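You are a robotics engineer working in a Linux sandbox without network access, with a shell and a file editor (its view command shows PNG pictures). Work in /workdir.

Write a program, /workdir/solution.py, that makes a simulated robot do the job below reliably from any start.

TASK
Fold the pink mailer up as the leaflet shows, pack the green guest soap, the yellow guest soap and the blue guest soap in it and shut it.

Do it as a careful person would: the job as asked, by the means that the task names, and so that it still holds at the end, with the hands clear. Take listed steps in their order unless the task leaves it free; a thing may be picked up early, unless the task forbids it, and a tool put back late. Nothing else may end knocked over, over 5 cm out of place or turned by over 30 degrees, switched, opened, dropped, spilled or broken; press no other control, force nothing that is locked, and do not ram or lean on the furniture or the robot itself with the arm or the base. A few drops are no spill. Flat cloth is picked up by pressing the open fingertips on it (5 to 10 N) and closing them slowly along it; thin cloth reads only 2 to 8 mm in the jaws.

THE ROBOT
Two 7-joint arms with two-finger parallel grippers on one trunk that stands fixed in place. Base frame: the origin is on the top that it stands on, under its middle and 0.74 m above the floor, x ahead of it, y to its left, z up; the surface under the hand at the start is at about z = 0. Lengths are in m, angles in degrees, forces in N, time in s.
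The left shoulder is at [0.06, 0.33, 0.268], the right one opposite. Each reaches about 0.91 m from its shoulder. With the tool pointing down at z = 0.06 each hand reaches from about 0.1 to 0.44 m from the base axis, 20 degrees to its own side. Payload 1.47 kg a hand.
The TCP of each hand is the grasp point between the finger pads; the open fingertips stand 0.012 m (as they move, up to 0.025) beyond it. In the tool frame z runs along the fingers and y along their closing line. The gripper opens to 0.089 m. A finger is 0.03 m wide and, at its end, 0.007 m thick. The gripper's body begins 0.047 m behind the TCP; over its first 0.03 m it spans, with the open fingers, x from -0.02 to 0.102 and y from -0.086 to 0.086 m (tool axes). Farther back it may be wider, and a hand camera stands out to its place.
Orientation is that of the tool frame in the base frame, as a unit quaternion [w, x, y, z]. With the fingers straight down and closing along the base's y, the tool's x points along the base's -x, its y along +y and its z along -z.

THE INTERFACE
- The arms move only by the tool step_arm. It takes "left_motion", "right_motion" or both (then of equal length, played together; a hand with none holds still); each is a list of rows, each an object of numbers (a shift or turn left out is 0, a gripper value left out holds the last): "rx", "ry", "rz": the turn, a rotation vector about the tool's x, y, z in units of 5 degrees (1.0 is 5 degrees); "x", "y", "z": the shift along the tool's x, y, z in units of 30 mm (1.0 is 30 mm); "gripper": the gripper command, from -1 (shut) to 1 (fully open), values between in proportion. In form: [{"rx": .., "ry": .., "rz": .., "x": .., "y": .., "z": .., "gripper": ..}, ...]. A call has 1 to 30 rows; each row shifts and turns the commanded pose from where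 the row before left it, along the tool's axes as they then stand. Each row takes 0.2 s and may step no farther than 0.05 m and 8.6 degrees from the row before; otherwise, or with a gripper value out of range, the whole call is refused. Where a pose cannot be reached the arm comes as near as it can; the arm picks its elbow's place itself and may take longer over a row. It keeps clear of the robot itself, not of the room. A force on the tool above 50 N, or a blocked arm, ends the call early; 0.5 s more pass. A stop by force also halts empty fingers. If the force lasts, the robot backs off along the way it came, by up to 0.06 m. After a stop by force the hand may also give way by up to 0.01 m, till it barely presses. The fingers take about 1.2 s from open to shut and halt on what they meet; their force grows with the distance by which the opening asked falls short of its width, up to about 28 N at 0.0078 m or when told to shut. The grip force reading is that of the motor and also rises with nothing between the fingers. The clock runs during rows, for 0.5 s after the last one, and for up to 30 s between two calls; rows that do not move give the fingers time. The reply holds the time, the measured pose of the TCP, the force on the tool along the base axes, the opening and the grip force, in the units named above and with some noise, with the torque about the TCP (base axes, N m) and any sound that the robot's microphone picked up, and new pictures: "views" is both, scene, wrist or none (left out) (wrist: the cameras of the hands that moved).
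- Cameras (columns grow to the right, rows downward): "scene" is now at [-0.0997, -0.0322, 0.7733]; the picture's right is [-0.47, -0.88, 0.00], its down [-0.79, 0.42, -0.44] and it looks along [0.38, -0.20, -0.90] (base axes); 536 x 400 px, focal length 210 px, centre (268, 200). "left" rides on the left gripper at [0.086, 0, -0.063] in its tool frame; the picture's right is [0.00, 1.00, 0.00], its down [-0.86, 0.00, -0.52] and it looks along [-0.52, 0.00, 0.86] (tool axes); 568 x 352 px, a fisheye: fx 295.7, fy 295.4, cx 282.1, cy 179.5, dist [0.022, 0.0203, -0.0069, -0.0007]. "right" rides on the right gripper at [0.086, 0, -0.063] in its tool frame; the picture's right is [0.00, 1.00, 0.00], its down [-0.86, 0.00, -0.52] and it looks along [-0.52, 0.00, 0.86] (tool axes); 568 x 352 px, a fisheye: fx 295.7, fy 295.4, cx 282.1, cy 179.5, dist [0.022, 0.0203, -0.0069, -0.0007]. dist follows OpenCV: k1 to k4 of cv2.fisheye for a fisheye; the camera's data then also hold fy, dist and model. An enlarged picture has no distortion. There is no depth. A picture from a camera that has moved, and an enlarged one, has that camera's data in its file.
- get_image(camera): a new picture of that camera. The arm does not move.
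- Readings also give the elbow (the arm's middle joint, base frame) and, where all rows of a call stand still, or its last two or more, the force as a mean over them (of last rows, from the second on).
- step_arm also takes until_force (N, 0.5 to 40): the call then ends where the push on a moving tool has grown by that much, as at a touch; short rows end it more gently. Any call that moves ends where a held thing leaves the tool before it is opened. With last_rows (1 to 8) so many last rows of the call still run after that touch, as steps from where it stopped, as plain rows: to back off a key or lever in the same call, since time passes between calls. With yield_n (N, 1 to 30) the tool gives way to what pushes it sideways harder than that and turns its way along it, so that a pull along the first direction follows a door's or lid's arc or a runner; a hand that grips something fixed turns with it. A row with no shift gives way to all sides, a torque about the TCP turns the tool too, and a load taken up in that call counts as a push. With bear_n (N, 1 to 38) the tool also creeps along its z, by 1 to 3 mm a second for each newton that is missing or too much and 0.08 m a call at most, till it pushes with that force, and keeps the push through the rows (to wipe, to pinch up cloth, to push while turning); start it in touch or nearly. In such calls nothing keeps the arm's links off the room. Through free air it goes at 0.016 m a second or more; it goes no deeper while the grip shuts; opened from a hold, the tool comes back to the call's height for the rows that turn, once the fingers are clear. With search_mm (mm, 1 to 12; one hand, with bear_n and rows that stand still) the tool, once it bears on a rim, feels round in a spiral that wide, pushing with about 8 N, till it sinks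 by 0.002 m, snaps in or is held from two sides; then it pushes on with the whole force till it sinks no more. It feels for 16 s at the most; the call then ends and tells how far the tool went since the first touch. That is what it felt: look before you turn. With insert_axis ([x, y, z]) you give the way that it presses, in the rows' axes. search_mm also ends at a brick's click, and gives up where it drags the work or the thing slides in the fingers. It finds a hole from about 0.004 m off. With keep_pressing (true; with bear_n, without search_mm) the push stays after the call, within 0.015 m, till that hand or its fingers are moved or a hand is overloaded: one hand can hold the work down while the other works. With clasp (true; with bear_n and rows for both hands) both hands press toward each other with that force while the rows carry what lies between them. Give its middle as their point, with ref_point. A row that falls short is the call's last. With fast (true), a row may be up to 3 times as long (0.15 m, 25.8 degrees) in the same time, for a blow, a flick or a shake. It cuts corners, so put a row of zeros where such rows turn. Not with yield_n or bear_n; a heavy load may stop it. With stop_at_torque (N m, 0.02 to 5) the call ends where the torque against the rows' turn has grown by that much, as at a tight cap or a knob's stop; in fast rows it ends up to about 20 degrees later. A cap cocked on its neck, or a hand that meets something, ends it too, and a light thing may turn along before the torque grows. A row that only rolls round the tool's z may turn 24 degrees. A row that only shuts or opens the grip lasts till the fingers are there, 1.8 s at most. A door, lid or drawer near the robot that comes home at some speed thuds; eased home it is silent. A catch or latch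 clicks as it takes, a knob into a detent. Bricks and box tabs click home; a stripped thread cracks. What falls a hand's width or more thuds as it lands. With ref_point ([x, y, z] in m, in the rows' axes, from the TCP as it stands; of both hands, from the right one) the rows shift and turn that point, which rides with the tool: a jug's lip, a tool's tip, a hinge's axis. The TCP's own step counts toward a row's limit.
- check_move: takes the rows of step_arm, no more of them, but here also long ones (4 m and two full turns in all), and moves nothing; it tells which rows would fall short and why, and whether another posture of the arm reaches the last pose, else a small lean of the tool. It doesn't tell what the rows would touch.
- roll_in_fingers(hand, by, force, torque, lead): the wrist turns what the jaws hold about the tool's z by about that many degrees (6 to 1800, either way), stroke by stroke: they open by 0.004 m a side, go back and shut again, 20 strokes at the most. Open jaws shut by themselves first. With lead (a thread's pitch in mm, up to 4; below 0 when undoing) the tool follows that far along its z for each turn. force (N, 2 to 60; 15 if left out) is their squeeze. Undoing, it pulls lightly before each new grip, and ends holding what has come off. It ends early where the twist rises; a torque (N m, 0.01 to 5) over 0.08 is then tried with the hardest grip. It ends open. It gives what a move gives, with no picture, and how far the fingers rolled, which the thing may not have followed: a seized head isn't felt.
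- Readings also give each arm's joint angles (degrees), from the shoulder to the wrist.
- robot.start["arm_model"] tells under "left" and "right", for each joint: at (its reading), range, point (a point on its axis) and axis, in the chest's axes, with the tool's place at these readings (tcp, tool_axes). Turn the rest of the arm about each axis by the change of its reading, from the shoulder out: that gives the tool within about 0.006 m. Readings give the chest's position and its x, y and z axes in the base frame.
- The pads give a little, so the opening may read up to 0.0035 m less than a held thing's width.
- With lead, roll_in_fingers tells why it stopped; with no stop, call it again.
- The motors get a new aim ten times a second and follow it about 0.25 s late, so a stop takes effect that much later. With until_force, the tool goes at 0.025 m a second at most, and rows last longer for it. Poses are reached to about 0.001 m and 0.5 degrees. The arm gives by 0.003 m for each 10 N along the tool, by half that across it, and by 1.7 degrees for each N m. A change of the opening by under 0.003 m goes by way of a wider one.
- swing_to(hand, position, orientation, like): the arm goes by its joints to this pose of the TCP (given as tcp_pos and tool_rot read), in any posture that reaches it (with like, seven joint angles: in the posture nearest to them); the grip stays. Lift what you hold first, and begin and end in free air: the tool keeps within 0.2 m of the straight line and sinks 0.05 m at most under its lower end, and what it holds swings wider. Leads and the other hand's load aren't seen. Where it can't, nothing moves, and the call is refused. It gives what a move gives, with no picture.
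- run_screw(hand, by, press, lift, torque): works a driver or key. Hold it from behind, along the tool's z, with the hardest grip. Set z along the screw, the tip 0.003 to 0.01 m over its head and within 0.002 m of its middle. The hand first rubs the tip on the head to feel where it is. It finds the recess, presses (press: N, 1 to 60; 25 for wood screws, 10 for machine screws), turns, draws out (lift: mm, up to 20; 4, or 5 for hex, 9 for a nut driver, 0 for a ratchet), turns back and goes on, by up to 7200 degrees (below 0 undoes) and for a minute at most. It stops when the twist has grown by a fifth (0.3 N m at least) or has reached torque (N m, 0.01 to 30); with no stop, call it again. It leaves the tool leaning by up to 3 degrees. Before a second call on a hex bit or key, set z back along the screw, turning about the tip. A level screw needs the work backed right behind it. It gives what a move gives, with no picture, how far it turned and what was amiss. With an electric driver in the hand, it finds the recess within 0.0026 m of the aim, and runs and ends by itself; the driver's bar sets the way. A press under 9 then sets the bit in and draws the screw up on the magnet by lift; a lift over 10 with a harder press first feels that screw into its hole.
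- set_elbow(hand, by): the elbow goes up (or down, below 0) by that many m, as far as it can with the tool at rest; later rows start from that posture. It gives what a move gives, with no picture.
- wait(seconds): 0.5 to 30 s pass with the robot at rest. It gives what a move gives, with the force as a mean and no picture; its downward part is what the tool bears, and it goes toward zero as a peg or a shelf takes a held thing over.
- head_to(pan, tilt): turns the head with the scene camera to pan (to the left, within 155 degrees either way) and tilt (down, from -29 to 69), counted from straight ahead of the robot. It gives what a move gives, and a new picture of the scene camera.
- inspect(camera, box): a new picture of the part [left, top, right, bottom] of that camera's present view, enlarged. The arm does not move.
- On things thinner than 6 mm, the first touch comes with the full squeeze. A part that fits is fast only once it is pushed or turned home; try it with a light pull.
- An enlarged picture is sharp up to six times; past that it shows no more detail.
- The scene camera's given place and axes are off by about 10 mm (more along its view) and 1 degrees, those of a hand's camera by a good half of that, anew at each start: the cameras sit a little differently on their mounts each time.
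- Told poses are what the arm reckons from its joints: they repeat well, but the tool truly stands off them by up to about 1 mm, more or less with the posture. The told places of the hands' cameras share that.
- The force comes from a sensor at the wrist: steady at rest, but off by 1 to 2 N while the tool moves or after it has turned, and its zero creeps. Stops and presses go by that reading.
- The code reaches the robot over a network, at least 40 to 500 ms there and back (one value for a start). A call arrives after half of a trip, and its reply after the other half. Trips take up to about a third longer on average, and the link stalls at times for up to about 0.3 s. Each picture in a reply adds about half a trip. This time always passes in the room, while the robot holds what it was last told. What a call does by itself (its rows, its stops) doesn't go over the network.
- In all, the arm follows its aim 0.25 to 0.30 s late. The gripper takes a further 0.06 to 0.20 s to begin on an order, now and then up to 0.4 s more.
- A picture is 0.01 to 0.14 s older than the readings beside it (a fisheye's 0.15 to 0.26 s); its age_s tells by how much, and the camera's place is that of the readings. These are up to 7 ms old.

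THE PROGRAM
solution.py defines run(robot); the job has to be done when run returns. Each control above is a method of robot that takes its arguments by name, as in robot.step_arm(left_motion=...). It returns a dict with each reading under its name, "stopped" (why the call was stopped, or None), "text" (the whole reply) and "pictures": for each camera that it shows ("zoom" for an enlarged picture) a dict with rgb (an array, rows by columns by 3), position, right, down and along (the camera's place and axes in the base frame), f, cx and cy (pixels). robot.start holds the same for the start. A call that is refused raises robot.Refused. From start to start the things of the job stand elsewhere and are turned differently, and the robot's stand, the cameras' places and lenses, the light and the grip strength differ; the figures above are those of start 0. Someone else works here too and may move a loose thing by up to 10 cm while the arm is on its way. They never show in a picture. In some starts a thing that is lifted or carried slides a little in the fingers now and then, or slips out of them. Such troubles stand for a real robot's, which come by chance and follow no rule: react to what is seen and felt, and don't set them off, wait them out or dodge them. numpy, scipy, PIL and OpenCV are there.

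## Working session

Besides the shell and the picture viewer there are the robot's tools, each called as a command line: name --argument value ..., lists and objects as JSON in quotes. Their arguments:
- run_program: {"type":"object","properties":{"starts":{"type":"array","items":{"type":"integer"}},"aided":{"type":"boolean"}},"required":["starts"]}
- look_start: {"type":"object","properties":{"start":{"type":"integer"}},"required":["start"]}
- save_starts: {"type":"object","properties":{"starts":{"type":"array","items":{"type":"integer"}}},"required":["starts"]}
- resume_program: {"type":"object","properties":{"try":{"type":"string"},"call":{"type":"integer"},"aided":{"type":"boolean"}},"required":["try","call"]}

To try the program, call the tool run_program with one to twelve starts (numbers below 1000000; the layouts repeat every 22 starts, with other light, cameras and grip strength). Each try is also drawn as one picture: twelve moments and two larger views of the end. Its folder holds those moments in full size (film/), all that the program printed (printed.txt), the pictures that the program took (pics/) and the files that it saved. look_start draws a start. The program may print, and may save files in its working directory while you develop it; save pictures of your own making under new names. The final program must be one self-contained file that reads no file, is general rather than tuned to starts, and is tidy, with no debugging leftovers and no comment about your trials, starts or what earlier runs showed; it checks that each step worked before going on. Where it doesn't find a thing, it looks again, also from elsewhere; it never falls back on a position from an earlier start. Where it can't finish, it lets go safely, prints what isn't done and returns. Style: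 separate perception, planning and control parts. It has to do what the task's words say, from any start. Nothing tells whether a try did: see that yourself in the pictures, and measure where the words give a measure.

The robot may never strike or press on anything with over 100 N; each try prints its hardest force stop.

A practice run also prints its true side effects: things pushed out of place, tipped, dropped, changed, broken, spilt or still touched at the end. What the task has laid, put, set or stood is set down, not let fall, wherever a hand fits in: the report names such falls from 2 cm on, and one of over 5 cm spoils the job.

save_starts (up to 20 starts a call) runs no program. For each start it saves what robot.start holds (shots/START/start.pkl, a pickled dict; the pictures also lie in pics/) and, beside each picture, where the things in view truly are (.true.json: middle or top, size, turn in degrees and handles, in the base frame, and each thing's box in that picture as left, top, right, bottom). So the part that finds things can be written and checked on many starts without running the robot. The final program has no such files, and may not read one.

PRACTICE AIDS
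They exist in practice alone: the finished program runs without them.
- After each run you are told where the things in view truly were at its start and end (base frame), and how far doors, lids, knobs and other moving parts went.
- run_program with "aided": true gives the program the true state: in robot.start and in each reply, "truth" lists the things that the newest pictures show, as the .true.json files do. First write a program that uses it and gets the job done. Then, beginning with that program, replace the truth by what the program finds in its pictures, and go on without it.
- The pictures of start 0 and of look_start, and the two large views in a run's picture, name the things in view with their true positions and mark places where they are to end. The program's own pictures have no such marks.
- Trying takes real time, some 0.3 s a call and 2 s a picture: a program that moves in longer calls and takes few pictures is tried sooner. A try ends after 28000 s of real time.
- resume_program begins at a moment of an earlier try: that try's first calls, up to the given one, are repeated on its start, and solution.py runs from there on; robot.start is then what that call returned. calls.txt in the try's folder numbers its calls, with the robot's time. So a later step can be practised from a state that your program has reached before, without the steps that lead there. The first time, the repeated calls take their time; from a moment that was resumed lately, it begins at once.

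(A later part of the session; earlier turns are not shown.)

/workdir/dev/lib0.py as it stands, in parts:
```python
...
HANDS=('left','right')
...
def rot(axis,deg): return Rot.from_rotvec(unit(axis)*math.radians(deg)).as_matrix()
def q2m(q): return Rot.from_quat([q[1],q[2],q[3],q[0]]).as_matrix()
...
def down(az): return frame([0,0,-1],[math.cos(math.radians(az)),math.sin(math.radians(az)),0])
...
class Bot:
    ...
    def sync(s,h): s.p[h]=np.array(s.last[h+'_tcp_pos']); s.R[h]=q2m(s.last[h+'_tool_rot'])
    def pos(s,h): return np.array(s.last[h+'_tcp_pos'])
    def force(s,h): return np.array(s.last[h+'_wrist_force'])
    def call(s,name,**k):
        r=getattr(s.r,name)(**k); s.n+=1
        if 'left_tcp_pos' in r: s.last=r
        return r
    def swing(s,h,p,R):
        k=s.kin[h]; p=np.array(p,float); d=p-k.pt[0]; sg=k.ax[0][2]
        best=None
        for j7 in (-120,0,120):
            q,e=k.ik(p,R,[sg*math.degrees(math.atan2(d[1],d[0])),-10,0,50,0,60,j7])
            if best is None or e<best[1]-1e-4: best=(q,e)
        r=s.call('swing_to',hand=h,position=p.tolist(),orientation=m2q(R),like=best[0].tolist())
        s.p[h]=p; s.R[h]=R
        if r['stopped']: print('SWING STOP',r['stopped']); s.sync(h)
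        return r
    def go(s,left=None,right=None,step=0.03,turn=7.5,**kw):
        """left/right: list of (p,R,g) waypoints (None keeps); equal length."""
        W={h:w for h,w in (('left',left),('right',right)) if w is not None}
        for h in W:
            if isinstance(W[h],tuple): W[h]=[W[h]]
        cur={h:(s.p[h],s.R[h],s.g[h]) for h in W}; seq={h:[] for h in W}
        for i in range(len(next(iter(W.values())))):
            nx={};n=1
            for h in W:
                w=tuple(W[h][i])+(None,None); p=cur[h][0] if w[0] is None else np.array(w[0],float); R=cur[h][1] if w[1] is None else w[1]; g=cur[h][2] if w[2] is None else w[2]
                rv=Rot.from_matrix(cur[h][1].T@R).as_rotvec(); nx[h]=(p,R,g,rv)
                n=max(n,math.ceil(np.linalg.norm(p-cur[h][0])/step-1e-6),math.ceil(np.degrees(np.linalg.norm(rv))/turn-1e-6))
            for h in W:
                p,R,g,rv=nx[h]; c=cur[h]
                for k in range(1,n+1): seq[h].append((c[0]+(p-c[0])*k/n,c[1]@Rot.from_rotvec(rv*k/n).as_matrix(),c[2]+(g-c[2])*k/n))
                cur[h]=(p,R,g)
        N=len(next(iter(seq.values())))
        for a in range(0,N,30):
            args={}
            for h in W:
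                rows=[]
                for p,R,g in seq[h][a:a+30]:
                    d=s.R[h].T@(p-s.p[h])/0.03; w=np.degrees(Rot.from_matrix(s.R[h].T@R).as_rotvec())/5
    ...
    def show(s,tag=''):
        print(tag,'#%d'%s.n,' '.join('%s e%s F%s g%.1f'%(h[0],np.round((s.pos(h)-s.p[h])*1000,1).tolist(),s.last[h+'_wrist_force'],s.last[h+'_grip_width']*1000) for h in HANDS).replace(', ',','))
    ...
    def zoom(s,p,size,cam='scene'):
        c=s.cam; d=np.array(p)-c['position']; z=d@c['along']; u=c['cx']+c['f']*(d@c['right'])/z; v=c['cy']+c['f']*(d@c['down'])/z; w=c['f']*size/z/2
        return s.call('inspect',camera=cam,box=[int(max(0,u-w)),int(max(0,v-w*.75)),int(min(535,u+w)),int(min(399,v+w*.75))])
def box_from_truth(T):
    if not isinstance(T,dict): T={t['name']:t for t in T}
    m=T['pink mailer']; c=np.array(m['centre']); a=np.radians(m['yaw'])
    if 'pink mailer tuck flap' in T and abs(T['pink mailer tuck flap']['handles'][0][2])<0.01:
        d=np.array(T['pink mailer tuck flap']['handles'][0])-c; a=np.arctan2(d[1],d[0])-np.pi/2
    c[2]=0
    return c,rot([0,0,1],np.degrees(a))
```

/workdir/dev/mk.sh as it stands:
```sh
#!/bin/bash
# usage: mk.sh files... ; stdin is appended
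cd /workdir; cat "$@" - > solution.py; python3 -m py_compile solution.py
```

View /workdir/pics/m2.png

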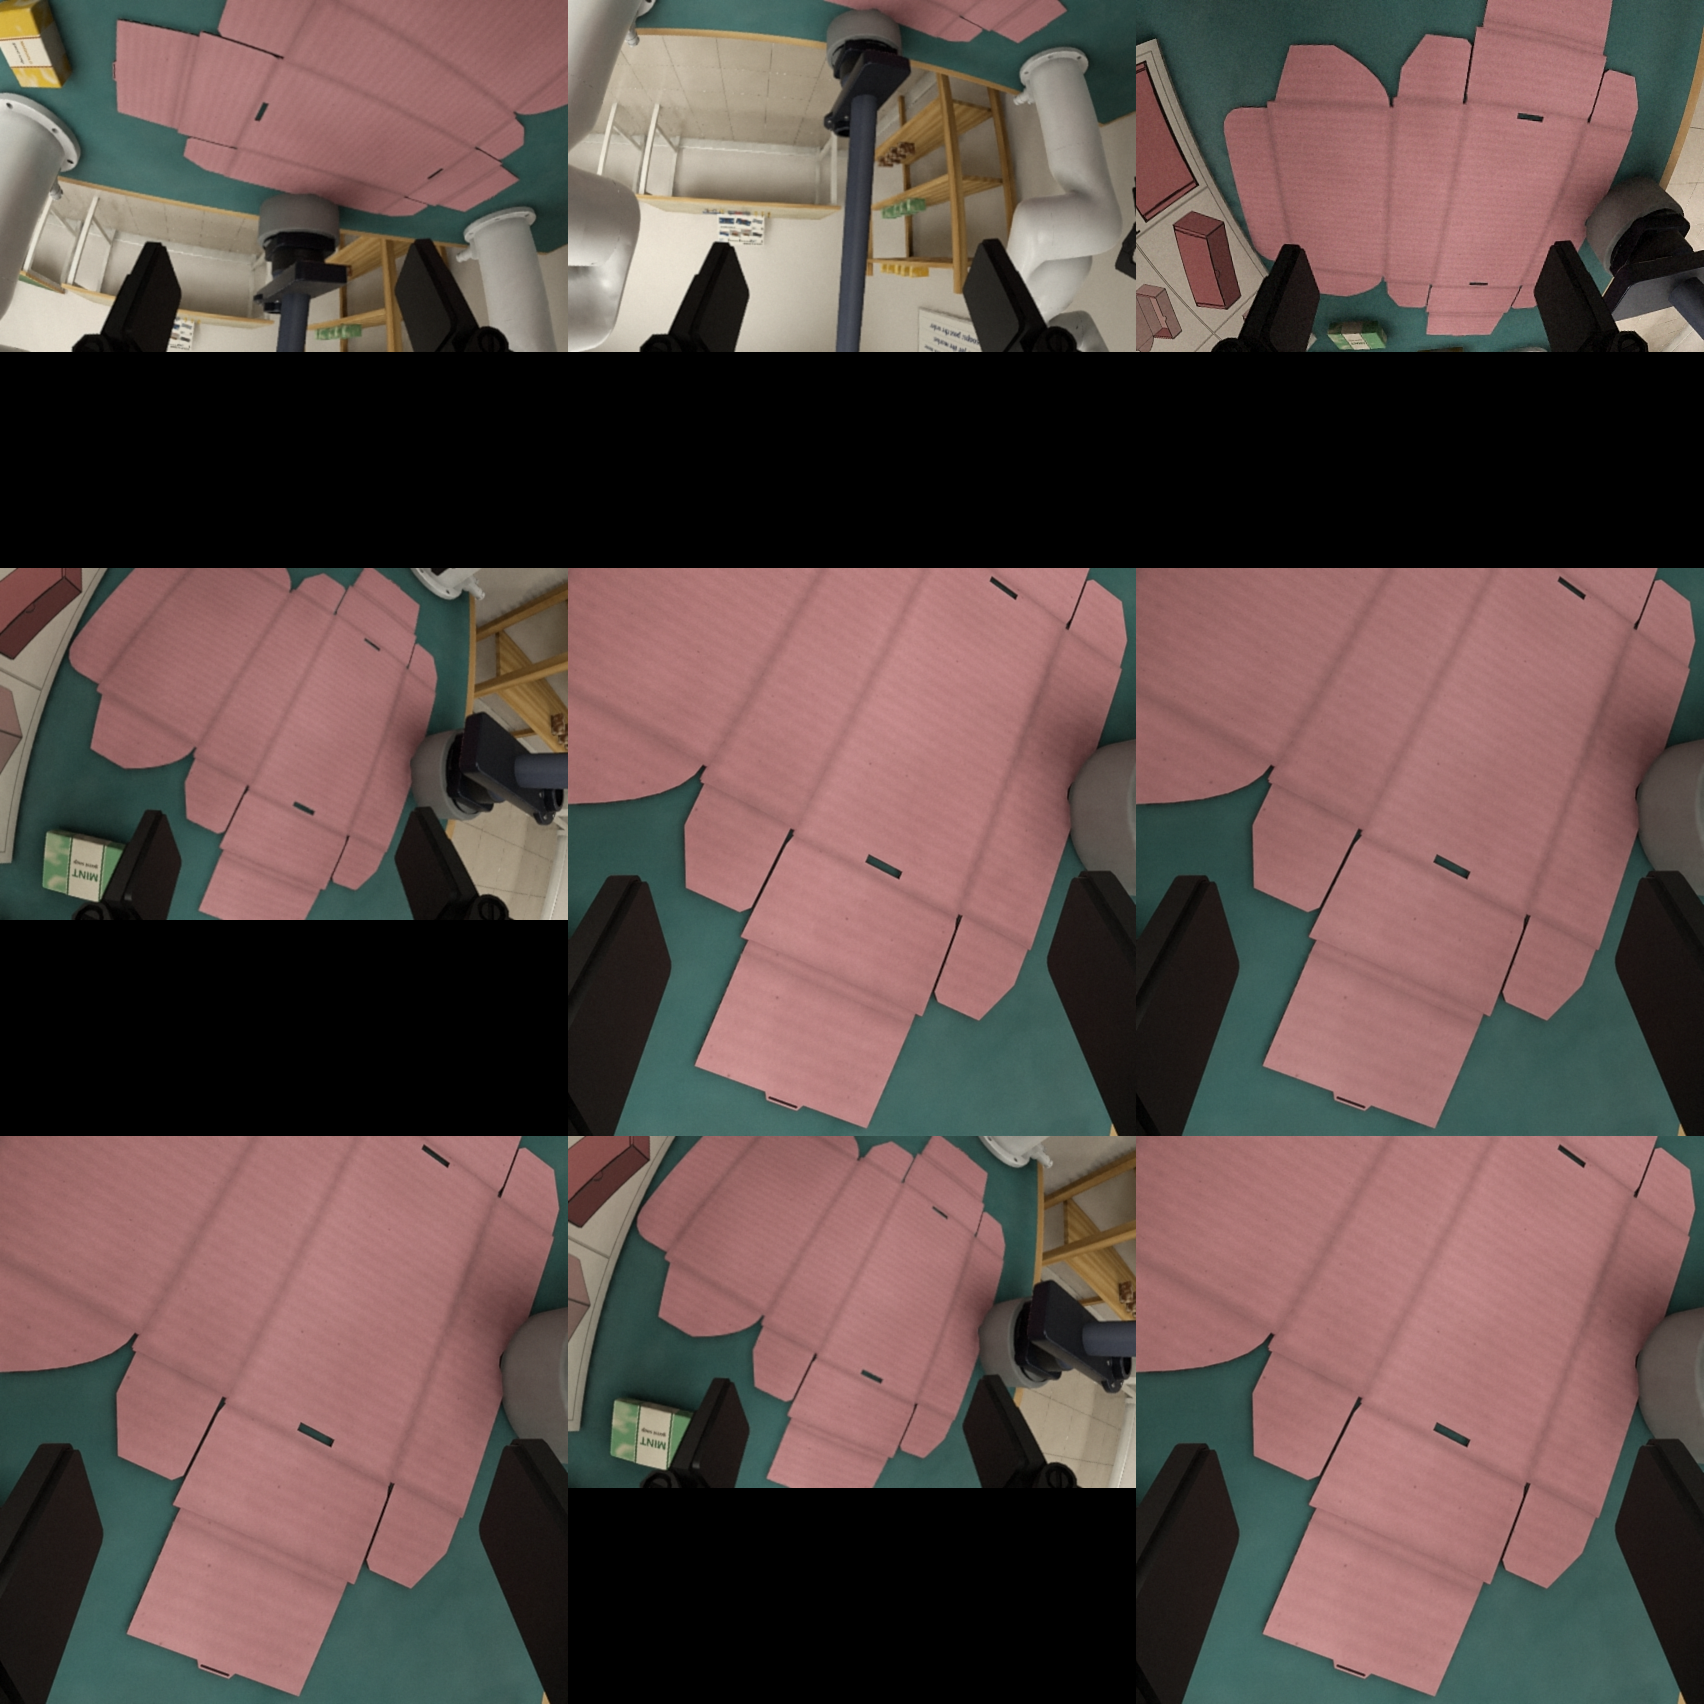

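```bash
cd /workdir && cat > dev/cam.py <<'EOF'
import json, numpy as np, cv2
def load(fn):
    c=json.load(open(fn.replace('.png','.json'))); c={k:(np.array(v) if isinstance(v,list) else v) for k,v in c.items()}
    c['rgb']=cv2.imread(fn)[:,:,::-1].copy(); return c
def project(c,P):
    d=np.asarray(P,float)-c['position']; x,y,z=d@c['right'],d@c['down'],d@c['along']
    if c.get('model')=='fisheye':
        r=np.hypot(x,y)+1e-12; th=np.arctan2(r,z); k=c['dist']; t2=th*th
        s=th*(1+t2*(k[0]+t2*(k[1]+t2*(k[2]+t2*k[3]))))/r
        s=np.where(th<1.4,s,1e3)
    else: s=1/np.maximum(z,1e-6)
    return np.stack([c['cx']+c['f']*x*s,c['cy']+c.get('fy',c['f'])*y*s],-1)
def ray(c,uv):
    uv=np.asarray(uv,float); x=(uv[...,0]-c['cx'])/c['f']; y=(uv[...,1]-c['cy'])/c.get('fy',c['f'])
    if c.get('model')=='fisheye':
        rd=np.hypot(x,y)+1e-12; th=rd.copy(); k=c['dist']
        for _ in range(8):
            t2=th*th; th=rd/(1+t2*(k[0]+t2*(k[1]+t2*(k[2]+t2*k[3]))))
        s=np.sin(th)/rd; x,y,z=x*s,y*s,np.cos(th)
    else: z=np.ones_like(x)
    d=x[...,None]*c['right']+y[...,None]*c['down']+z[...,None]*c['along']
    return d/np.linalg.norm(d,axis=-1,keepdims=True)
def onplane(c,uv,z):
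    d=ray(c,uv); return c['position']+d*((z-c['position'][2])/d[...,2])[...,None]
def tri(obs):
    A=np.zeros((3,3));b=np.zeros(3)
    for c,uv in obs:
        d=ray(c,uv); M=np.eye(3)-np.outer(d,d); A+=M; b+=M@c['position']
    return np.linalg.solve(A,b)
EOF
cat > /tmp/a.py <<'EOF'
import sys; sys.path.insert(0,'/workdir/dev')
from cam import *
R='/workdir/runs/005_start17/pics/'
c=load(R+'011_left.png')
a=np.arctan2(-0.033+0.009,0.372-0.146)-np.pi/2
def rect(c,c0,a,s=2.5):
    X,Y=np.meshgrid(np.arange(-230,230,1/s),np.arange(265,-120,-1/s))
    P=np.stack([c0[0]+(X*np.cos(a)-Y*np.sin(a))/1000,c0[1]+(X*np.sin(a)+Y*np.cos(a))/1000,X*0+0.003],-1)
    uv=project(c,P).astype(np.float32)
    im=cv2.remap(c['rgb'],uv[...,0],uv[...,1],cv2.INTER_CUBIC)
    for x in range(-200,201,50): cv2.line(im,(int((x+230)*s),0),(int((x+230)*s),im.shape[0]),(255,255,0),1); cv2.putText(im,str(x),(int((x+230)*s),12),0,0.4,(255,255,0))
    for y in range(-100,251,50): cv2.line(im,(0,int((265-y)*s)),(im.shape[1],int((265-y)*s)),(255,255,0),1); cv2.putText(im,str(y),(0,int((265-y)*s)),0,0.4,(255,255,0))
    return im
c=load('/workdir/runs/003_start8/pics/009_zoom.png')
im=rect(c,(0.124,0.061),np.arctan2(0.036-0.061,0.35-0.124)-np.pi/2)
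cv2.imwrite('/workdir/pics/m2.png',im[:,:,::-1])
c5=load(R+'005_left.png');c6=load(R+'006_left.png');c11=load(R+'011_left.png');c9=load(R+'009_right.png')
ims=[]
for c in (c5,c6,c11,c9):
    im=cv2.resize(c['rgb'],None,fx=1.5,fy=1.5)
    for z,col in ((0,(255,0,0)),(0.05,(0,255,0)),(0.1,(0,0,255)),(0.15,(255,255,0))):
        t=np.linspace(0,6.283,40); uv=project(c,np.c_[0.05*np.cos(t),0.05*np.sin(t),t*0+z])*1.5
        cv2.polylines(im,[uv.astype(np.int32)],True,col,1)
    ims.append(im)
cv2.imwrite('/workdir/pics/m3.png',np.vstack([np.hstack(ims[:2]),np.hstack(ims[2:])])[:,:,::-1])
EOF
python3 /tmp/a.py
```

```text
(no output)
```

View /workdir/pics/m2.png

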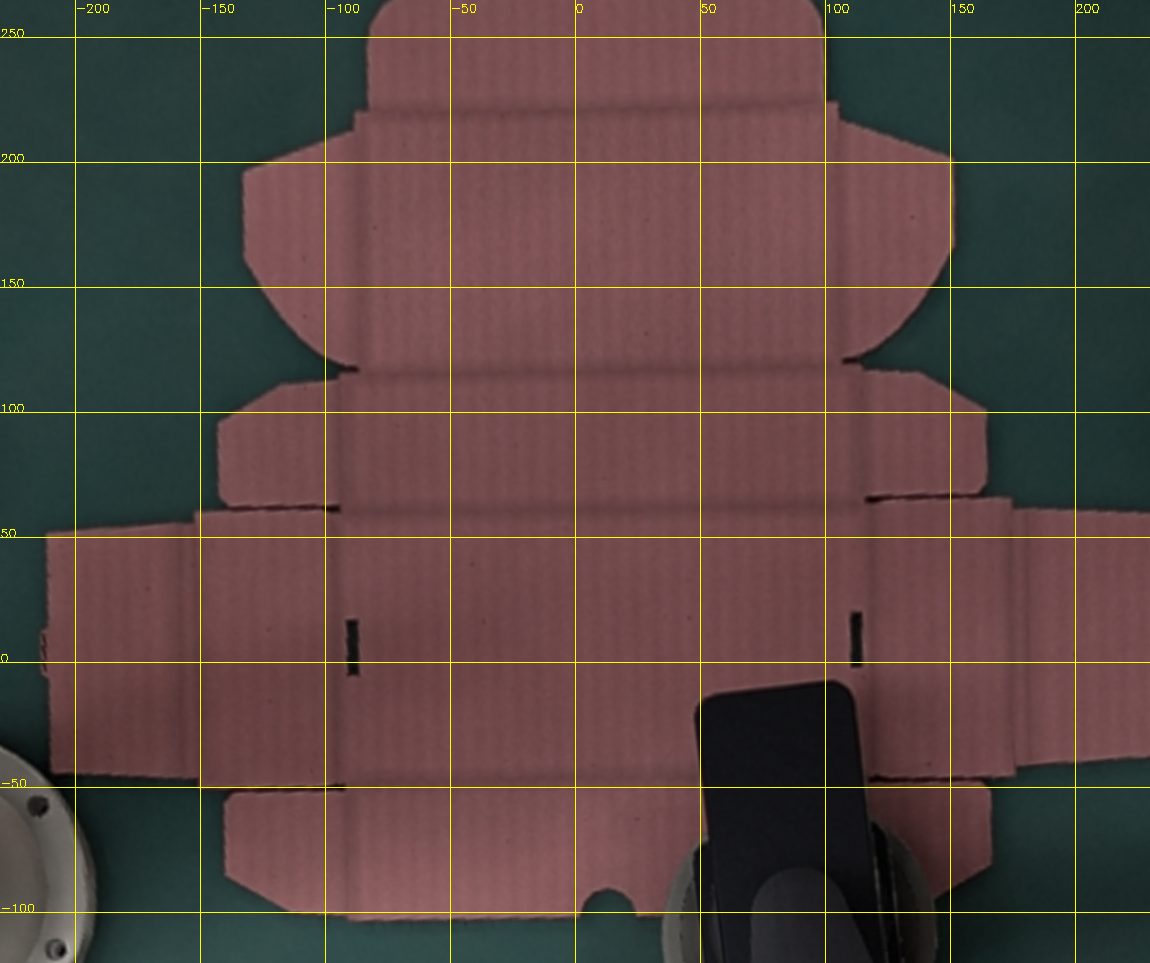

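View /workdir/pics/m3.png

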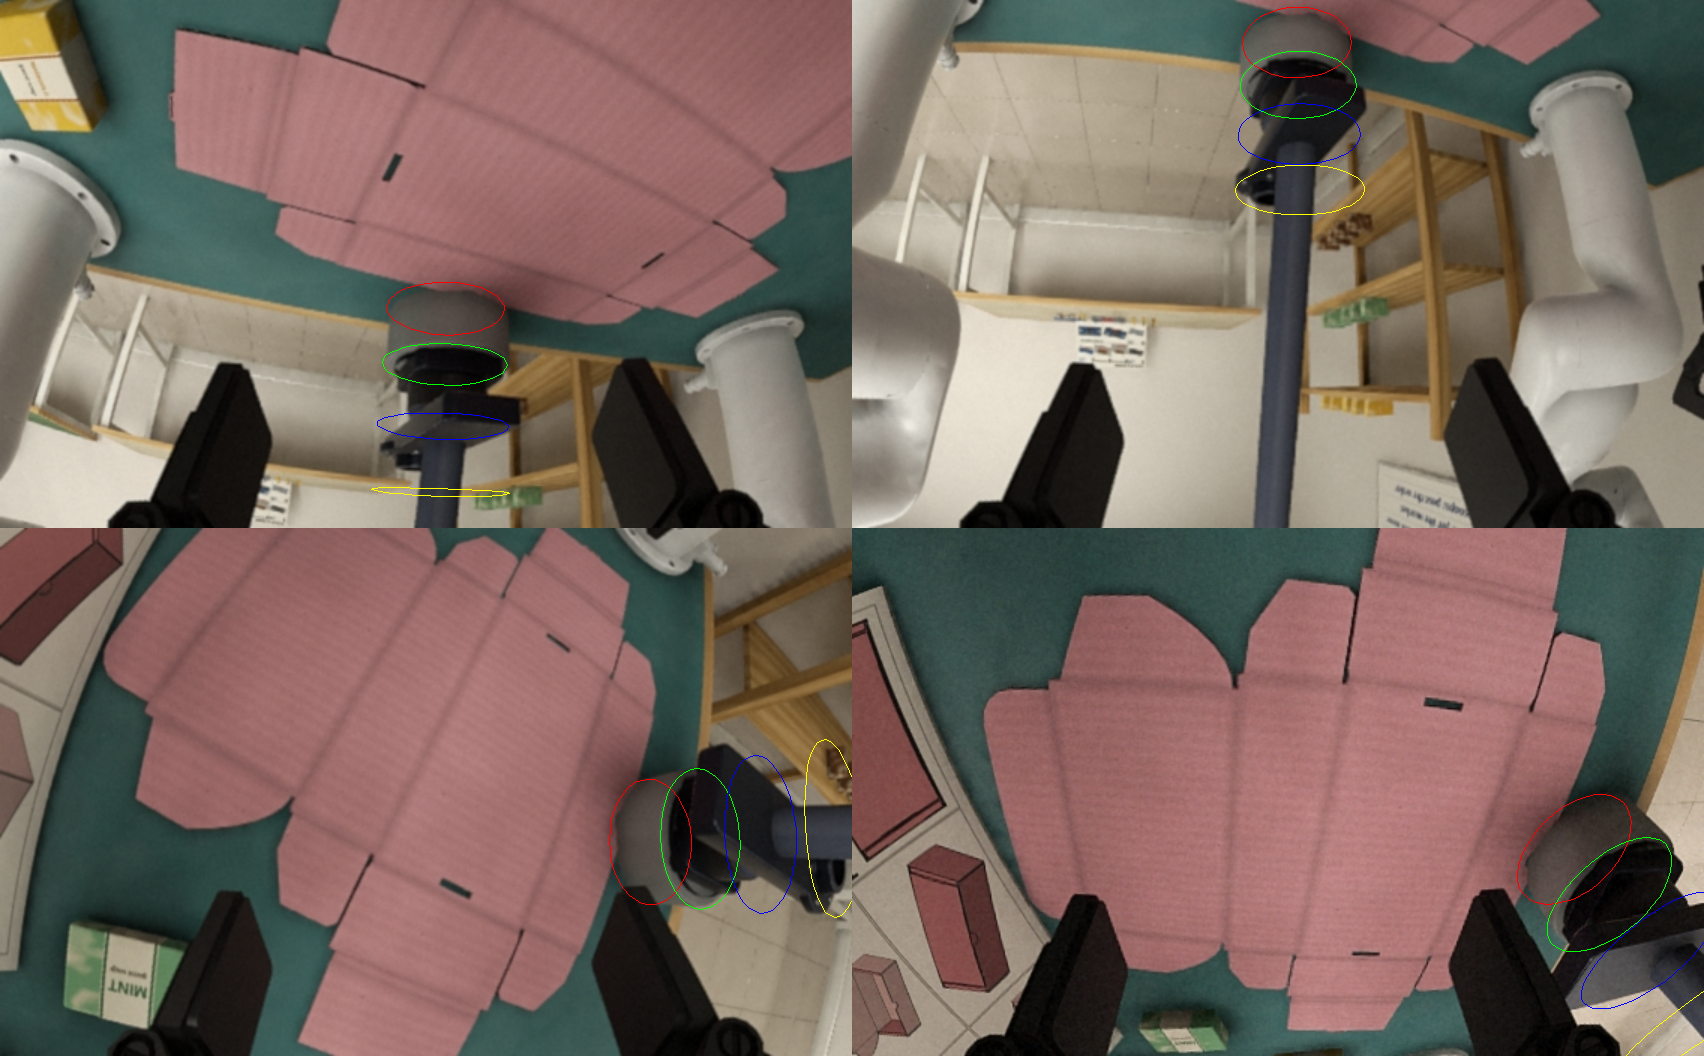

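```bash
cd /workdir && dev/mk.sh dev/lib0.py <<'EOF'
def run(robot):
    b=Bot(robot); b.cam=robot.start['pictures']['scene']
    b.swing('left',[0.25,0.15,0.25],down(90)); b.swing('right',[0.25,-0.2,0.25],down(-90))
    Rl=rot([1,0,0],-30)@down(90); Rr=rot([1,0,0],29)@down(-90)
    b.go(left=([0.25,0.03,0.25],Rl),right=([0.25,-0.12,0.10],Rr))
    def pic():
        b.call('wait',seconds=1.2)
        b.call('inspect',camera='left',box=[207,90,357,240]); print(b.last['right_tcp_pos'],b.last['right_tool_rot'],b.last['right_grip_width'])
    pic()
    b.go(right=(None,None,0.04)); pic()
    b.go(right=(None,None,0.0)); pic()
    b.go(right=(None,Rr@rot([0,0,1],-90))); pic()
    b.go(left=([0.25,0.15,0.25],down(90)),right=([0.27,-0.2,0.06],down(-90)))
    for g in (0,0.02,0.04,0.06,0.075,0.0888):
        b.go(right=([0.27,-0.2,0.033],None,g)); b.call('wait',seconds=1)
        b.go(right=([0.27,-0.2,0.005],),step=0.001,until_force=3)
        b.call('wait',seconds=0.5)
        print(g,b.last['right_tcp_pos'],b.last['right_wrist_force'],b.last['right_grip_width'])
        b.go(right=([0.27,-0.2,0.033],))
        b.show()
EOF
```

```text
(no output)
```

run_program --starts '[17]'

```text
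start 17: the program ran to its end; ended at 87 s after 45 calls; force stops 0; side effects: none; picture: runs/006_start17/film.png
truly, at the start (base frame, m): pink mailer middle [0.146, -0.009, 0.002], turned -96.0 degrees; green guest soap middle [0.308, 0.194, 0.01], turned 11.0 degrees; pink mailer inside top [0.15, -0.009, 0.003], turned -96.0 degrees; yellow guest soap middle [0.191, 0.273, 0.01], turned -173.0 degrees; blue guest soap middle [0.37, -0.271, 0.01], turned -147.0 degrees; coffee soap bar middle [0.378, 0.33, 0.029], turned -92.0 degrees; mailer leaflet middle [0.503, 0.03, 0.133], turned -81.0 degrees; pink mailer tuck flap middle [0.372, -0.033, 0.002], turned to -0.0 degrees (shut 90.0, open 0.0); pink mailer right lid wing middle [0.289, -0.136, 0.002], turned to 0.0 degrees (shut 90.0, open 0.0); pink mailer lid middle [0.3, -0.025, 0.002], turned to -0.0 degrees (shut 90.0, open 0.0); pink mailer right back ear middle [0.209, -0.139, 0.002], turned to 0.0 degrees (shut 90.0, open 0.0); pink mailer back wall middle [0.224, -0.017, 0.002], turned to -0.0 degrees (shut 90.0, open 0.0); pink mailer left lid wing middle [0.312, 0.085, 0.002], turned to 0.0 degrees (shut 90.0, open 0.0); pink mailer left back ear middle [0.235, 0.105, 0.002], turned to 0.0 degrees (shut 90.0, open 0.0); pink mailer left inner wall middle [0.166, 0.179, 0.002], turned to 0.0 degrees (shut 90.0, open 0.0); pink mailer right outer wall middle [0.132, -0.138, 0.002], turned to -0.0 degrees (shut 90.0, open 0.0)
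truly, at the end (base frame, m): pink mailer middle [0.146, -0.009, 0.002], turned -96.0 degrees; green guest soap middle [0.308, 0.194, 0.01], turned 11.0 degrees; pink mailer inside top [0.15, -0.009, 0.003], turned -96.0 degrees; yellow guest soap middle [0.191, 0.273, 0.01], turned -173.0 degrees; blue guest soap middle [0.37, -0.271, 0.01], turned -147.0 degrees; pink mailer right lid wing middle [0.289, -0.136, 0.002], turned to 0.0 degrees (shut 90.0, open 0.0); pink mailer right back ear middle [0.209, -0.139, 0.002], turned to 0.0 degrees (shut 90.0, open 0.0); pink mailer right inner wall middle [0.126, -0.197, 0.002], turned to 0.0 degrees (shut 90.0, open 0.0); pink mailer right wall top middle [0.129, -0.168, 0.002], turned to 0.0 degrees (shut 90.0, open 0.0); pink mailer right outer wall middle [0.132, -0.138, 0.002], turned to -0.0 degrees (shut 90.0, open 0.0); pink mailer lid middle [0.3, -0.025, 0.002], turned to -0.0 degrees (shut 90.0, open 0.0); pink mailer back wall middle [0.224, -0.017, 0.002], turned to -0.0 degrees (shut 90.0, open 0.0); pink mailer tuck flap middle [0.372, -0.033, 0.002], turned to -0.0 degrees (shut 90.0, open 0.0); pink mailer right front ear middle [0.057, -0.122, 0.002], turned to -0.0 degrees (shut 90.0, open 0.0); pink mailer left back ear middle [0.235, 0.105, 0.002], turned to 0.0 degrees (shut 90.0, open 0.0); pink mailer left wall top middle [0.163, 0.15, 0.002], turned to -0.0 degrees (shut 90.0, open 0.0)
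truly, parts that move: pink mailer tuck flap turns from 90 (shut) to 0 (open) degrees: -0 at the start, -0 to -0 on the way, -0 at the end; pink mailer right lid wing turns from 90 (shut) to 0 (open) degrees: 0 at the start, 0 to 0 on the way, 0 at the end; pink mailer lid turns from 90 (shut) to 0 (open) degrees: -0 at the start, -0 to -0 on the way, -0 at the end; pink mailer right back ear turns from 90 (shut) to 0 (open) degrees: 0 at the start, 0 to 0 on the way, 0 at the end; pink mailer back wall turns from 90 (shut) to 0 (open) degrees: -0 at the start, -0 to -0 on the way, -0 at the end; pink mailer left lid wing turns from 90 (shut) to 0 (open) degrees: 0 at the start, 0 to 0 on the way, 0 at the end; pink mailer left back ear turns from 90 (shut) to 0 (open) degrees: 0 at the start, 0 to 0 on the way, 0 at the end; pink mailer left inner wall turns from 90 (shut) to 0 (open) degrees: 0 at the start, 0 to 0 on the way, 0 at the end
[0.2499, -0.1204, 0.1] [0.176, -0.684, 0.686, 0.176] 0.0887
[0.2499, -0.1204, 0.1] [0.176, -0.684, 0.686, 0.176] 0.0403
[0.2499, -0.1204, 0.0999] [0.176, -0.684, 0.686, 0.176] 0.0
[0.25, -0.1202, 0.0998] [-0.252, 0.968, -0.001, -0.002] 0.0
  #18 stopped in row 11 (right hand): the force on the tool changed by as much as was asked; the commanded pose now lies on the row's line, as far along as the tool got
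0 [0.2704, -0.2002, 0.0245] [0.2, 0.1, 0.2] 0.0
 #20 l e[-0.3,-0.4,-0.1] F[0.7,1.4,1.0] g88.7 r e[-0.3,-0.1,0.0] F[0.0,0.1,0.0] g0.0
  #23 stopped in row 10 (right hand): the force on the tool changed by as much as was asked; the commanded pose now lies on the row's line, as far along as the tool got
0.02 [0.2696, -0.1998, 0.0255] [0.2, 0.0, 0.3] 0.0201
 #25 l e[-0.3,-0.4,-0.1] F[0.8,1.3,0.7] g88.7 r e[-0.6,0.0,-0.5] F[0.1,0.2,0.0] g20.1
  #28 stopped in row 11 (right hand): the force on the tool changed by as much as was asked; the commanded pose now lies on the row's line, as far along as the tool got
0.04 [0.2699, -0.2002, 0.0244] [0.1, 0.5, 0.4] 0.04
 #30 l e[-0.3,-0.4,-0.1] F[0.7,1.4,0.8] g88.7 r e[-0.1,-0.2,-0.3] F[-0.2,0.2,-0.1] g40.0
  #33 stopped in row 13 (right hand): the force on the tool changed by as much as was asked; the commanded pose now lies on the row's line, as far along as the tool got
0.06 [0.2702, -0.2001, 0.0211] [-0.1, 0.2, 0.9] 0.0601
 #35 l e[-0.3,-0.4,-0.1] F[0.6,1.8,0.8] g88.7 r e[-0.8,0.4,-0.1] F[-0.1,-0.4,-0.1] g60.1
  #38 stopped in row 18 (right hand): the force on the tool changed by as much as was asked; the commanded pose now lies on the row's line, as far along as the tool got
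0.075 [0.2695, -0.2001, 0.0175] [-0.4, 0.2, -0.3] 0.0747
 #40 l e[-0.3,-0.4,-0.1] F[0.4,1.7,0.9] g88.7 r e[-0.3,-0.2,-0.5] F[-0.2,0.2,-0.1] g74.7
  #43 stopped in row 23 (right hand): the force on the tool changed by as much as was asked; the commanded pose now lies on the row's line, as far along as the tool got
0.0888 [0.2701, -0.1994, 0.0125] [-0.1, -0.2, 0.6] 0.0887
 #45 l e[-0.3,-0.3,-0.1] F[0.5,1.6,0.8] g88.7 r e[0.0,-0.7,-0.4] F[-0.4,-0.3,0.0] g88.7
```

```bash
cd /workdir && cat > /tmp/a.py <<'EOF'
import sys,glob; sys.path.insert(0,'/workdir/dev')
from cam import *
from lib0 import q2m
fs=sorted(glob.glob('/workdir/runs/006_start17/pics/*zoom.png'))
ims=[]
for i,f in enumerate(fs):
    c=load(f); p=np.array([0.2499,-0.1204,0.1]); R=q2m([0.176,-0.684,0.686,0.176]); s=4
    U,V=np.meshgrid(np.arange(-70,70,1/s),np.arange(-70,40,1/s))
    P=p+U[...,None]*R[:,1]/1000+V[...,None]*R[:,2]/1000
    uv=project(c,P).astype(np.float32)
    im=cv2.remap(c['rgb'],uv[...,0],uv[...,1],cv2.INTER_CUBIC); im=(255*(im/255)**0.55).astype(np.uint8)
    for x in range(-60,61,10): cv2.line(im,((x+70)*s,0),((x+70)*s,10),(255,255,0),1); cv2.putText(im,str(x),((x+70)*s-8,22),0,0.35,(255,255,0))
    for y in range(-60,41,10): cv2.line(im,(0,(y+70)*s),(10,(y+70)*s),(255,255,0),1); cv2.putText(im,str(y),(10,(y+70)*s),0,0.35,(255,255,0))
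    ims.append(im)
cv2.imwrite('/workdir/pics/m3.png',np.vstack([np.hstack(ims[:2]),np.hstack(ims[2:])])[:,:,::-1])
EOF
python3 /tmp/a.py
```

```text
(no output)
```

View /workdir/pics/m3.png

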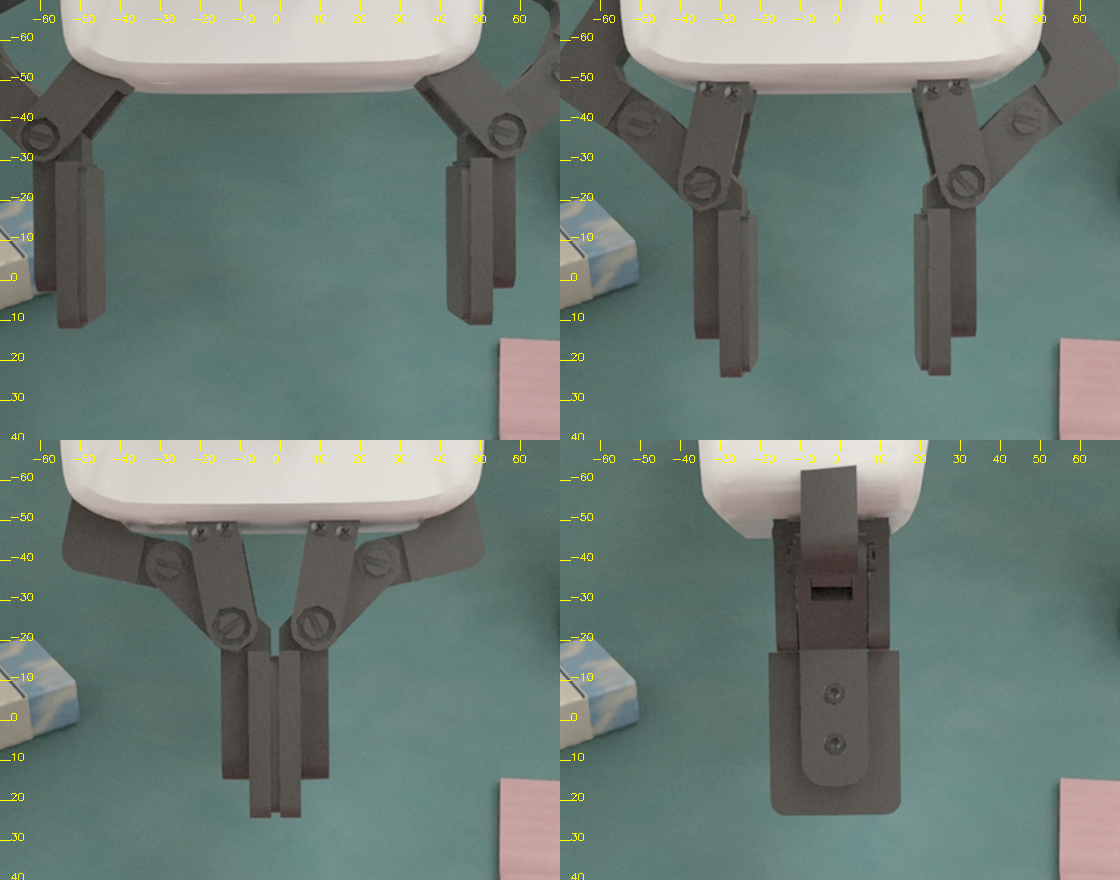

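```bash
cd /workdir
cat >> dev/lib0.py <<'EOF'
def ext(g): return float(np.interp(g,[0,0.02,0.04,0.06,0.075,0.0888],[0.0245,0.0253,0.0243,0.0212,0.0174,0.0123]))
class Box:
    """poses in the box frame, mm"""
    def __init__(s,c,R): s.c=np.array(c,float); s.R=R
    def P(s,p): return s.c+s.R@np.array(p,float)/1000
    def tip(s,p,R,g=0,off=(0,0,0)):
        Rw=s.R@R; return (s.P(p)-Rw@(np.array(off)/1000+[0,0,ext(g/1000)]),Rw,g/1000)
    def loc(s,b,h,off=(0,0,0)):
        p=b.pos(h)+b.R[h]@(np.array(off)/1000+[0,0,ext(b.g[h])]); return s.R.T@(p-s.c)*1000
    def show(s,b,tag=''):
        print(tag,'#%d'%b.n,' '.join('%s %s F%s g%.1f'%(h[0],np.round(s.loc(b,h),1).tolist(),np.round(s.R.T@b.force(h),1).tolist(),b.last[h+'_grip_width']*1000) for h in HANDS).replace(', ',','))
def tr(b,tag='',cams=('scene','left','right')):
    T={}
    for c in cams:
        r=b.call('get_image',camera=c); T.update({t['name']:t for t in r.get('truth',[])})
    ab=lambda n:''.join(w[0] for w in n[12:].split()).upper()
    m=T.get('pink mailer')
    print('   T',tag,'#%d'%b.n,(m['centre'],m['yaw'],m['tilt']) if m else None,' '.join(sorted('%s=%.0f'%(ab(n),t['now']) for n,t in T.items() if abs(t.get('now',0))>0.6)))
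    return T
EOF
dev/mk.sh dev/lib0.py <<'EOF'
def run(robot):
    b=Bot(robot); b.cam=robot.start['pictures']['scene']
    B=Box(*box_from_truth(robot.start['truth']))
    b.swing('left',[0.22,0.12,0.25],down(90)); b.swing('right',[0.25,-0.2,0.25],down(-90))
    RL=down(180); RR=down(0)
    b.go(left=B.tip([0,20,15],RL),right=B.tip([225,28,15],RR,off=(-16,0,0)))
    b.go(left=B.tip([0,20,-2],RL),right=B.tip([222,28,0.6],RR,off=(-16,0,0)),step=0.004); B.show(b)
    for x in (216,215,214,213.5,213):
        b.go(right=B.tip([x,28,0.6],RR,off=(-16,0,0)),step=0.002); B.show(b)
    for a in (5,10,20,30,45):
        a=math.radians(a)
        b.go(right=B.tip([103+110*math.cos(a),28,0.6+110*math.sin(a)],RR,off=(-16,0,0)),step=0.003); B.show(b)
        tr(b,cams=('scene','right'))
EOF
```

```text
(no output)
```

run_program --starts '[17]' --aided true

```text
start 17: the program ran to its end; ended at 36 s after 24 calls; force stops 0; side effects: none; picture: runs/007_start17/film.png
truly, at the start (base frame, m): pink mailer middle [0.146, -0.009, 0.002], turned -96.0 degrees; green guest soap middle [0.308, 0.194, 0.01], turned 11.0 degrees; pink mailer inside top [0.15, -0.009, 0.003], turned -96.0 degrees; yellow guest soap middle [0.191, 0.273, 0.01], turned -173.0 degrees; blue guest soap middle [0.37, -0.271, 0.01], turned -147.0 degrees; coffee soap bar middle [0.378, 0.33, 0.029], turned -92.0 degrees; mailer leaflet middle [0.503, 0.03, 0.133], turned -81.0 degrees; pink mailer tuck flap middle [0.372, -0.033, 0.002], turned to -0.0 degrees (shut 90.0, open 0.0); pink mailer right lid wing middle [0.289, -0.136, 0.002], turned to 0.0 degrees (shut 90.0, open 0.0); pink mailer lid middle [0.3, -0.025, 0.002], turned to -0.0 degrees (shut 90.0, open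 0.0); pink mailer right back ear middle [0.209, -0.139, 0.002], turned to 0.0 degrees (shut 90.0, open 0.0); pink mailer back wall middle [0.224, -0.017, 0.002], turned to -0.0 degrees (shut 90.0, open 0.0); pink mailer left lid wing middle [0.312, 0.085, 0.002], turned to 0.0 degrees (shut 90.0, open 0.0); pink mailer left back ear middle [0.235, 0.105, 0.002], turned to 0.0 degrees (shut 90.0, open 0.0); pink mailer left inner wall middle [0.166, 0.179, 0.002], turned to 0.0 degrees (shut 90.0, open 0.0); pink mailer right outer wall middle [0.132, -0.138, 0.002], turned to -0.0 degrees (shut 90.0, open 0.0)
truly, at the end (base frame, m): pink mailer middle [0.146, -0.009, 0.002], turned -96.0 degrees; green guest soap middle [0.308, 0.194, 0.01], turned 11.0 degrees; pink mailer inside top [0.15, -0.009, 0.003], turned -96.0 degrees; yellow guest soap middle [0.191, 0.273, 0.01], turned -173.0 degrees; blue guest soap middle [0.37, -0.271, 0.01], turned -147.0 degrees; pink mailer back wall middle [0.224, -0.017, 0.002], turned to -0.0 degrees (shut 90.0, open 0.0); pink mailer left back ear middle [0.235, 0.105, 0.002], turned to 0.0 degrees (shut 90.0, open 0.0); pink mailer left outer wall middle [0.16, 0.12, 0.002], turned to -0.0 degrees (shut 90.0, open 0.0); pink mailer front wall middle [0.069, -0.001, 0.002], turned to 0.0 degrees (shut 90.0, open 0.0); pink mailer lid middle [0.3, -0.025, 0.002], turned to -0.0 degrees (shut 90.0, open 0.0); pink mailer left wall top middle [0.163, 0.15, 0.002], turned to -0.0 degrees (shut 90.0, open 0.0); pink mailer left front ear middle [0.083, 0.121, 0.002], turned to -0.0 degrees (shut 90.0, open 0.0); pink mailer left lid wing middle [0.312, 0.085, 0.002], turned to 0.0 degrees (shut 90.0, open 0.0); pink mailer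 right back ear middle [0.209, -0.139, 0.002], turned to 0.0 degrees (shut 90.0, open 0.0); pink mailer left inner wall middle [0.166, 0.179, 0.002], turned to 0.0 degrees (shut 90.0, open 0.0); pink mailer right outer wall middle [0.132, -0.138, 0.002], turned to -0.0 degrees (shut 90.0, open 0.0)
truly, parts that move: pink mailer tuck flap turns from 90 (shut) to 0 (open) degrees: -0 at the start, -0 to -0 on the way, -0 at the end; pink mailer right lid wing turns from 90 (shut) to 0 (open) degrees: 0 at the start, 0 to 0 on the way, 0 at the end; pink mailer lid turns from 90 (shut) to 0 (open) degrees: -0 at the start, -0 to -0 on the way, -0 at the end; pink mailer right back ear turns from 90 (shut) to 0 (open) degrees: 0 at the start, 0 to 0 on the way, 0 at the end; pink mailer back wall turns from 90 (shut) to 0 (open) degrees: -0 at the start, -0 to -0 on the way, -0 at the end; pink mailer left lid wing turns from 90 (shut) to 0 (open) degrees: 0 at the start, 0 to 0 on the way, 0 at the end; pink mailer left back ear turns from 90 (shut) to 0 (open) degrees: 0 at the start, 0 to 0 on the way, 0 at the end; pink mailer left inner wall turns from 90 (shut) to 0 (open) degrees: 0 at the start, 0 to 0 on the way, 0 at the end
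  #3 right hand out of reach, approached as far as the arm can: row 7 (row 7: joint 4, 7 at its end (1 is at the shoulder); short by 0.016 m and 0.0 degrees)
  #4 right hand out of reach, approached as far as the arm can: row 3 (row 3: joint 4, 7 at its end (1 is at the shoulder); short by 0.004 m and 0.0 degrees)
 #4 l [-30.6,28.7,50.9] F[-1.7,0.7,0.6] g19.2 r [221.4,57.6,70.4] F[0.0,-0.3,0.0] g20.1
 #5 l [-30.4,28.8,51.1] F[-1.6,0.6,0.8] g19.2 r [215.1,57.4,69.9] F[0.1,-0.6,0.0] g20.1
 #6 l [-30.4,28.8,51.0] F[-1.4,0.6,0.7] g19.2 r [214.1,57.5,69.9] F[0.1,-0.6,0.0] g20.1
 #7 l [-30.4,28.8,51.0] F[-1.6,0.5,0.8] g19.2 r [213.3,57.4,69.8] F[0.2,-0.5,0.1] g20.1
 #8 l [-30.4,28.8,51.0] F[-1.7,0.4,0.7] g19.2 r [212.2,57.3,69.7] F[0.2,-0.6,0.0] g20.1
 #9 l [-30.4,28.8,51.0] F[-1.7,0.5,0.7] g19.2 r [212.2,57.3,69.6] F[0.3,-0.5,-0.1] g20.1
 #10 l [-30.4,28.8,51.0] F[-1.8,0.4,0.8] g19.2 r [211.6,57.2,79.3] F[-0.6,-0.5,-0.1] g20.1
   T  #12 ([0.146, -0.009, 0.002], -96.0, 0) 
 #13 l [-30.4,28.8,51.0] F[-1.9,0.4,0.7] g19.2 r [210.3,57.3,89.4] F[-0.3,-0.2,0.2] g20.1
   T  #15 ([0.146, -0.009, 0.002], -96.0, 0) 
 #16 l [-30.4,28.8,51.0] F[-1.4,0.3,0.9] g19.2 r [205.1,57.2,107.3] F[-0.2,-0.1,-0.3] g20.1
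   T  #18 ([0.146, -0.009, 0.002], -96.0, 0) 
 #19 l [-30.4,28.8,51.0] F[-1.6,0.4,0.9] g19.2 r [196.9,57.2,125.3] F[-0.2,-0.2,0.0] g20.1
   T  #21 ([0.146, -0.009, 0.002], -96.0, 0) 
 #22 l [-30.4,28.8,51.0] F[-1.6,0.3,0.8] g19.2 r [180.0,57.4,148.0] F[0.2,-0.5,-0.2] g20.1
   T  #24 ([0.146, -0.009, 0.002], -96.0, 0)
```

```bash
cd /workdir && python3 - <<'EOF'
s=open('dev/lib0.py').read()
s=s.replace("""            if r['stopped']:
                for h in W: s.sync(h)
""","""            if r['stopped'] or 'short by' in r['text'] or 'out of reach' in r['text']:
                for h in W: s.sync(h)
                if not r['stopped']: raise RuntimeError('short')
""")
s=s.replace("c[2]+(g-c[2])*k/n))","(c[2]+(g-c[2])*k/n) if ramp else g))").replace("turn=7.5,**kw","turn=7.5,ramp=False,**kw")
open('dev/lib0.py','w').write(s)
EOF
dev/mk.sh dev/lib0.py <<'EOF'
def run(robot):
    b=Bot(robot); b.cam=robot.start['pictures']['scene']
    B=Box(*box_from_truth(robot.start['truth']))
    b.swing('left',[0.25,0.12,0.25],down(90)); b.swing('right',[0.27,-0.17,0.25],down(-150))
    RL=down(180); RR=down(-90); o=(0,-6.5,0)
    print(RR@np.array(o))
    o=(0,6.5,0) if (RR@np.array(o))[0]>0 else o
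    b.go(left=B.tip([-20,140,15],RL),right=B.tip([145,165,15],RR,off=o))
    b.go(left=B.tip([-20,140,-2],RL),right=B.tip([141,165,0.8],RR,off=o),step=0.004); B.show(b)
    for x in (137,136,135.5,135):
        b.go(right=B.tip([x,165,0.8],RR,off=o),step=0.002); B.show(b)
    for a in (5,10,20,30,45):
        a=math.radians(a)
        b.go(right=B.tip([92+43*math.cos(a),165,0.8+43*math.sin(a)],RR,off=o),step=0.003); B.show(b)
        tr(b,cams=('right',))
EOF
```

```text
(no output)
```

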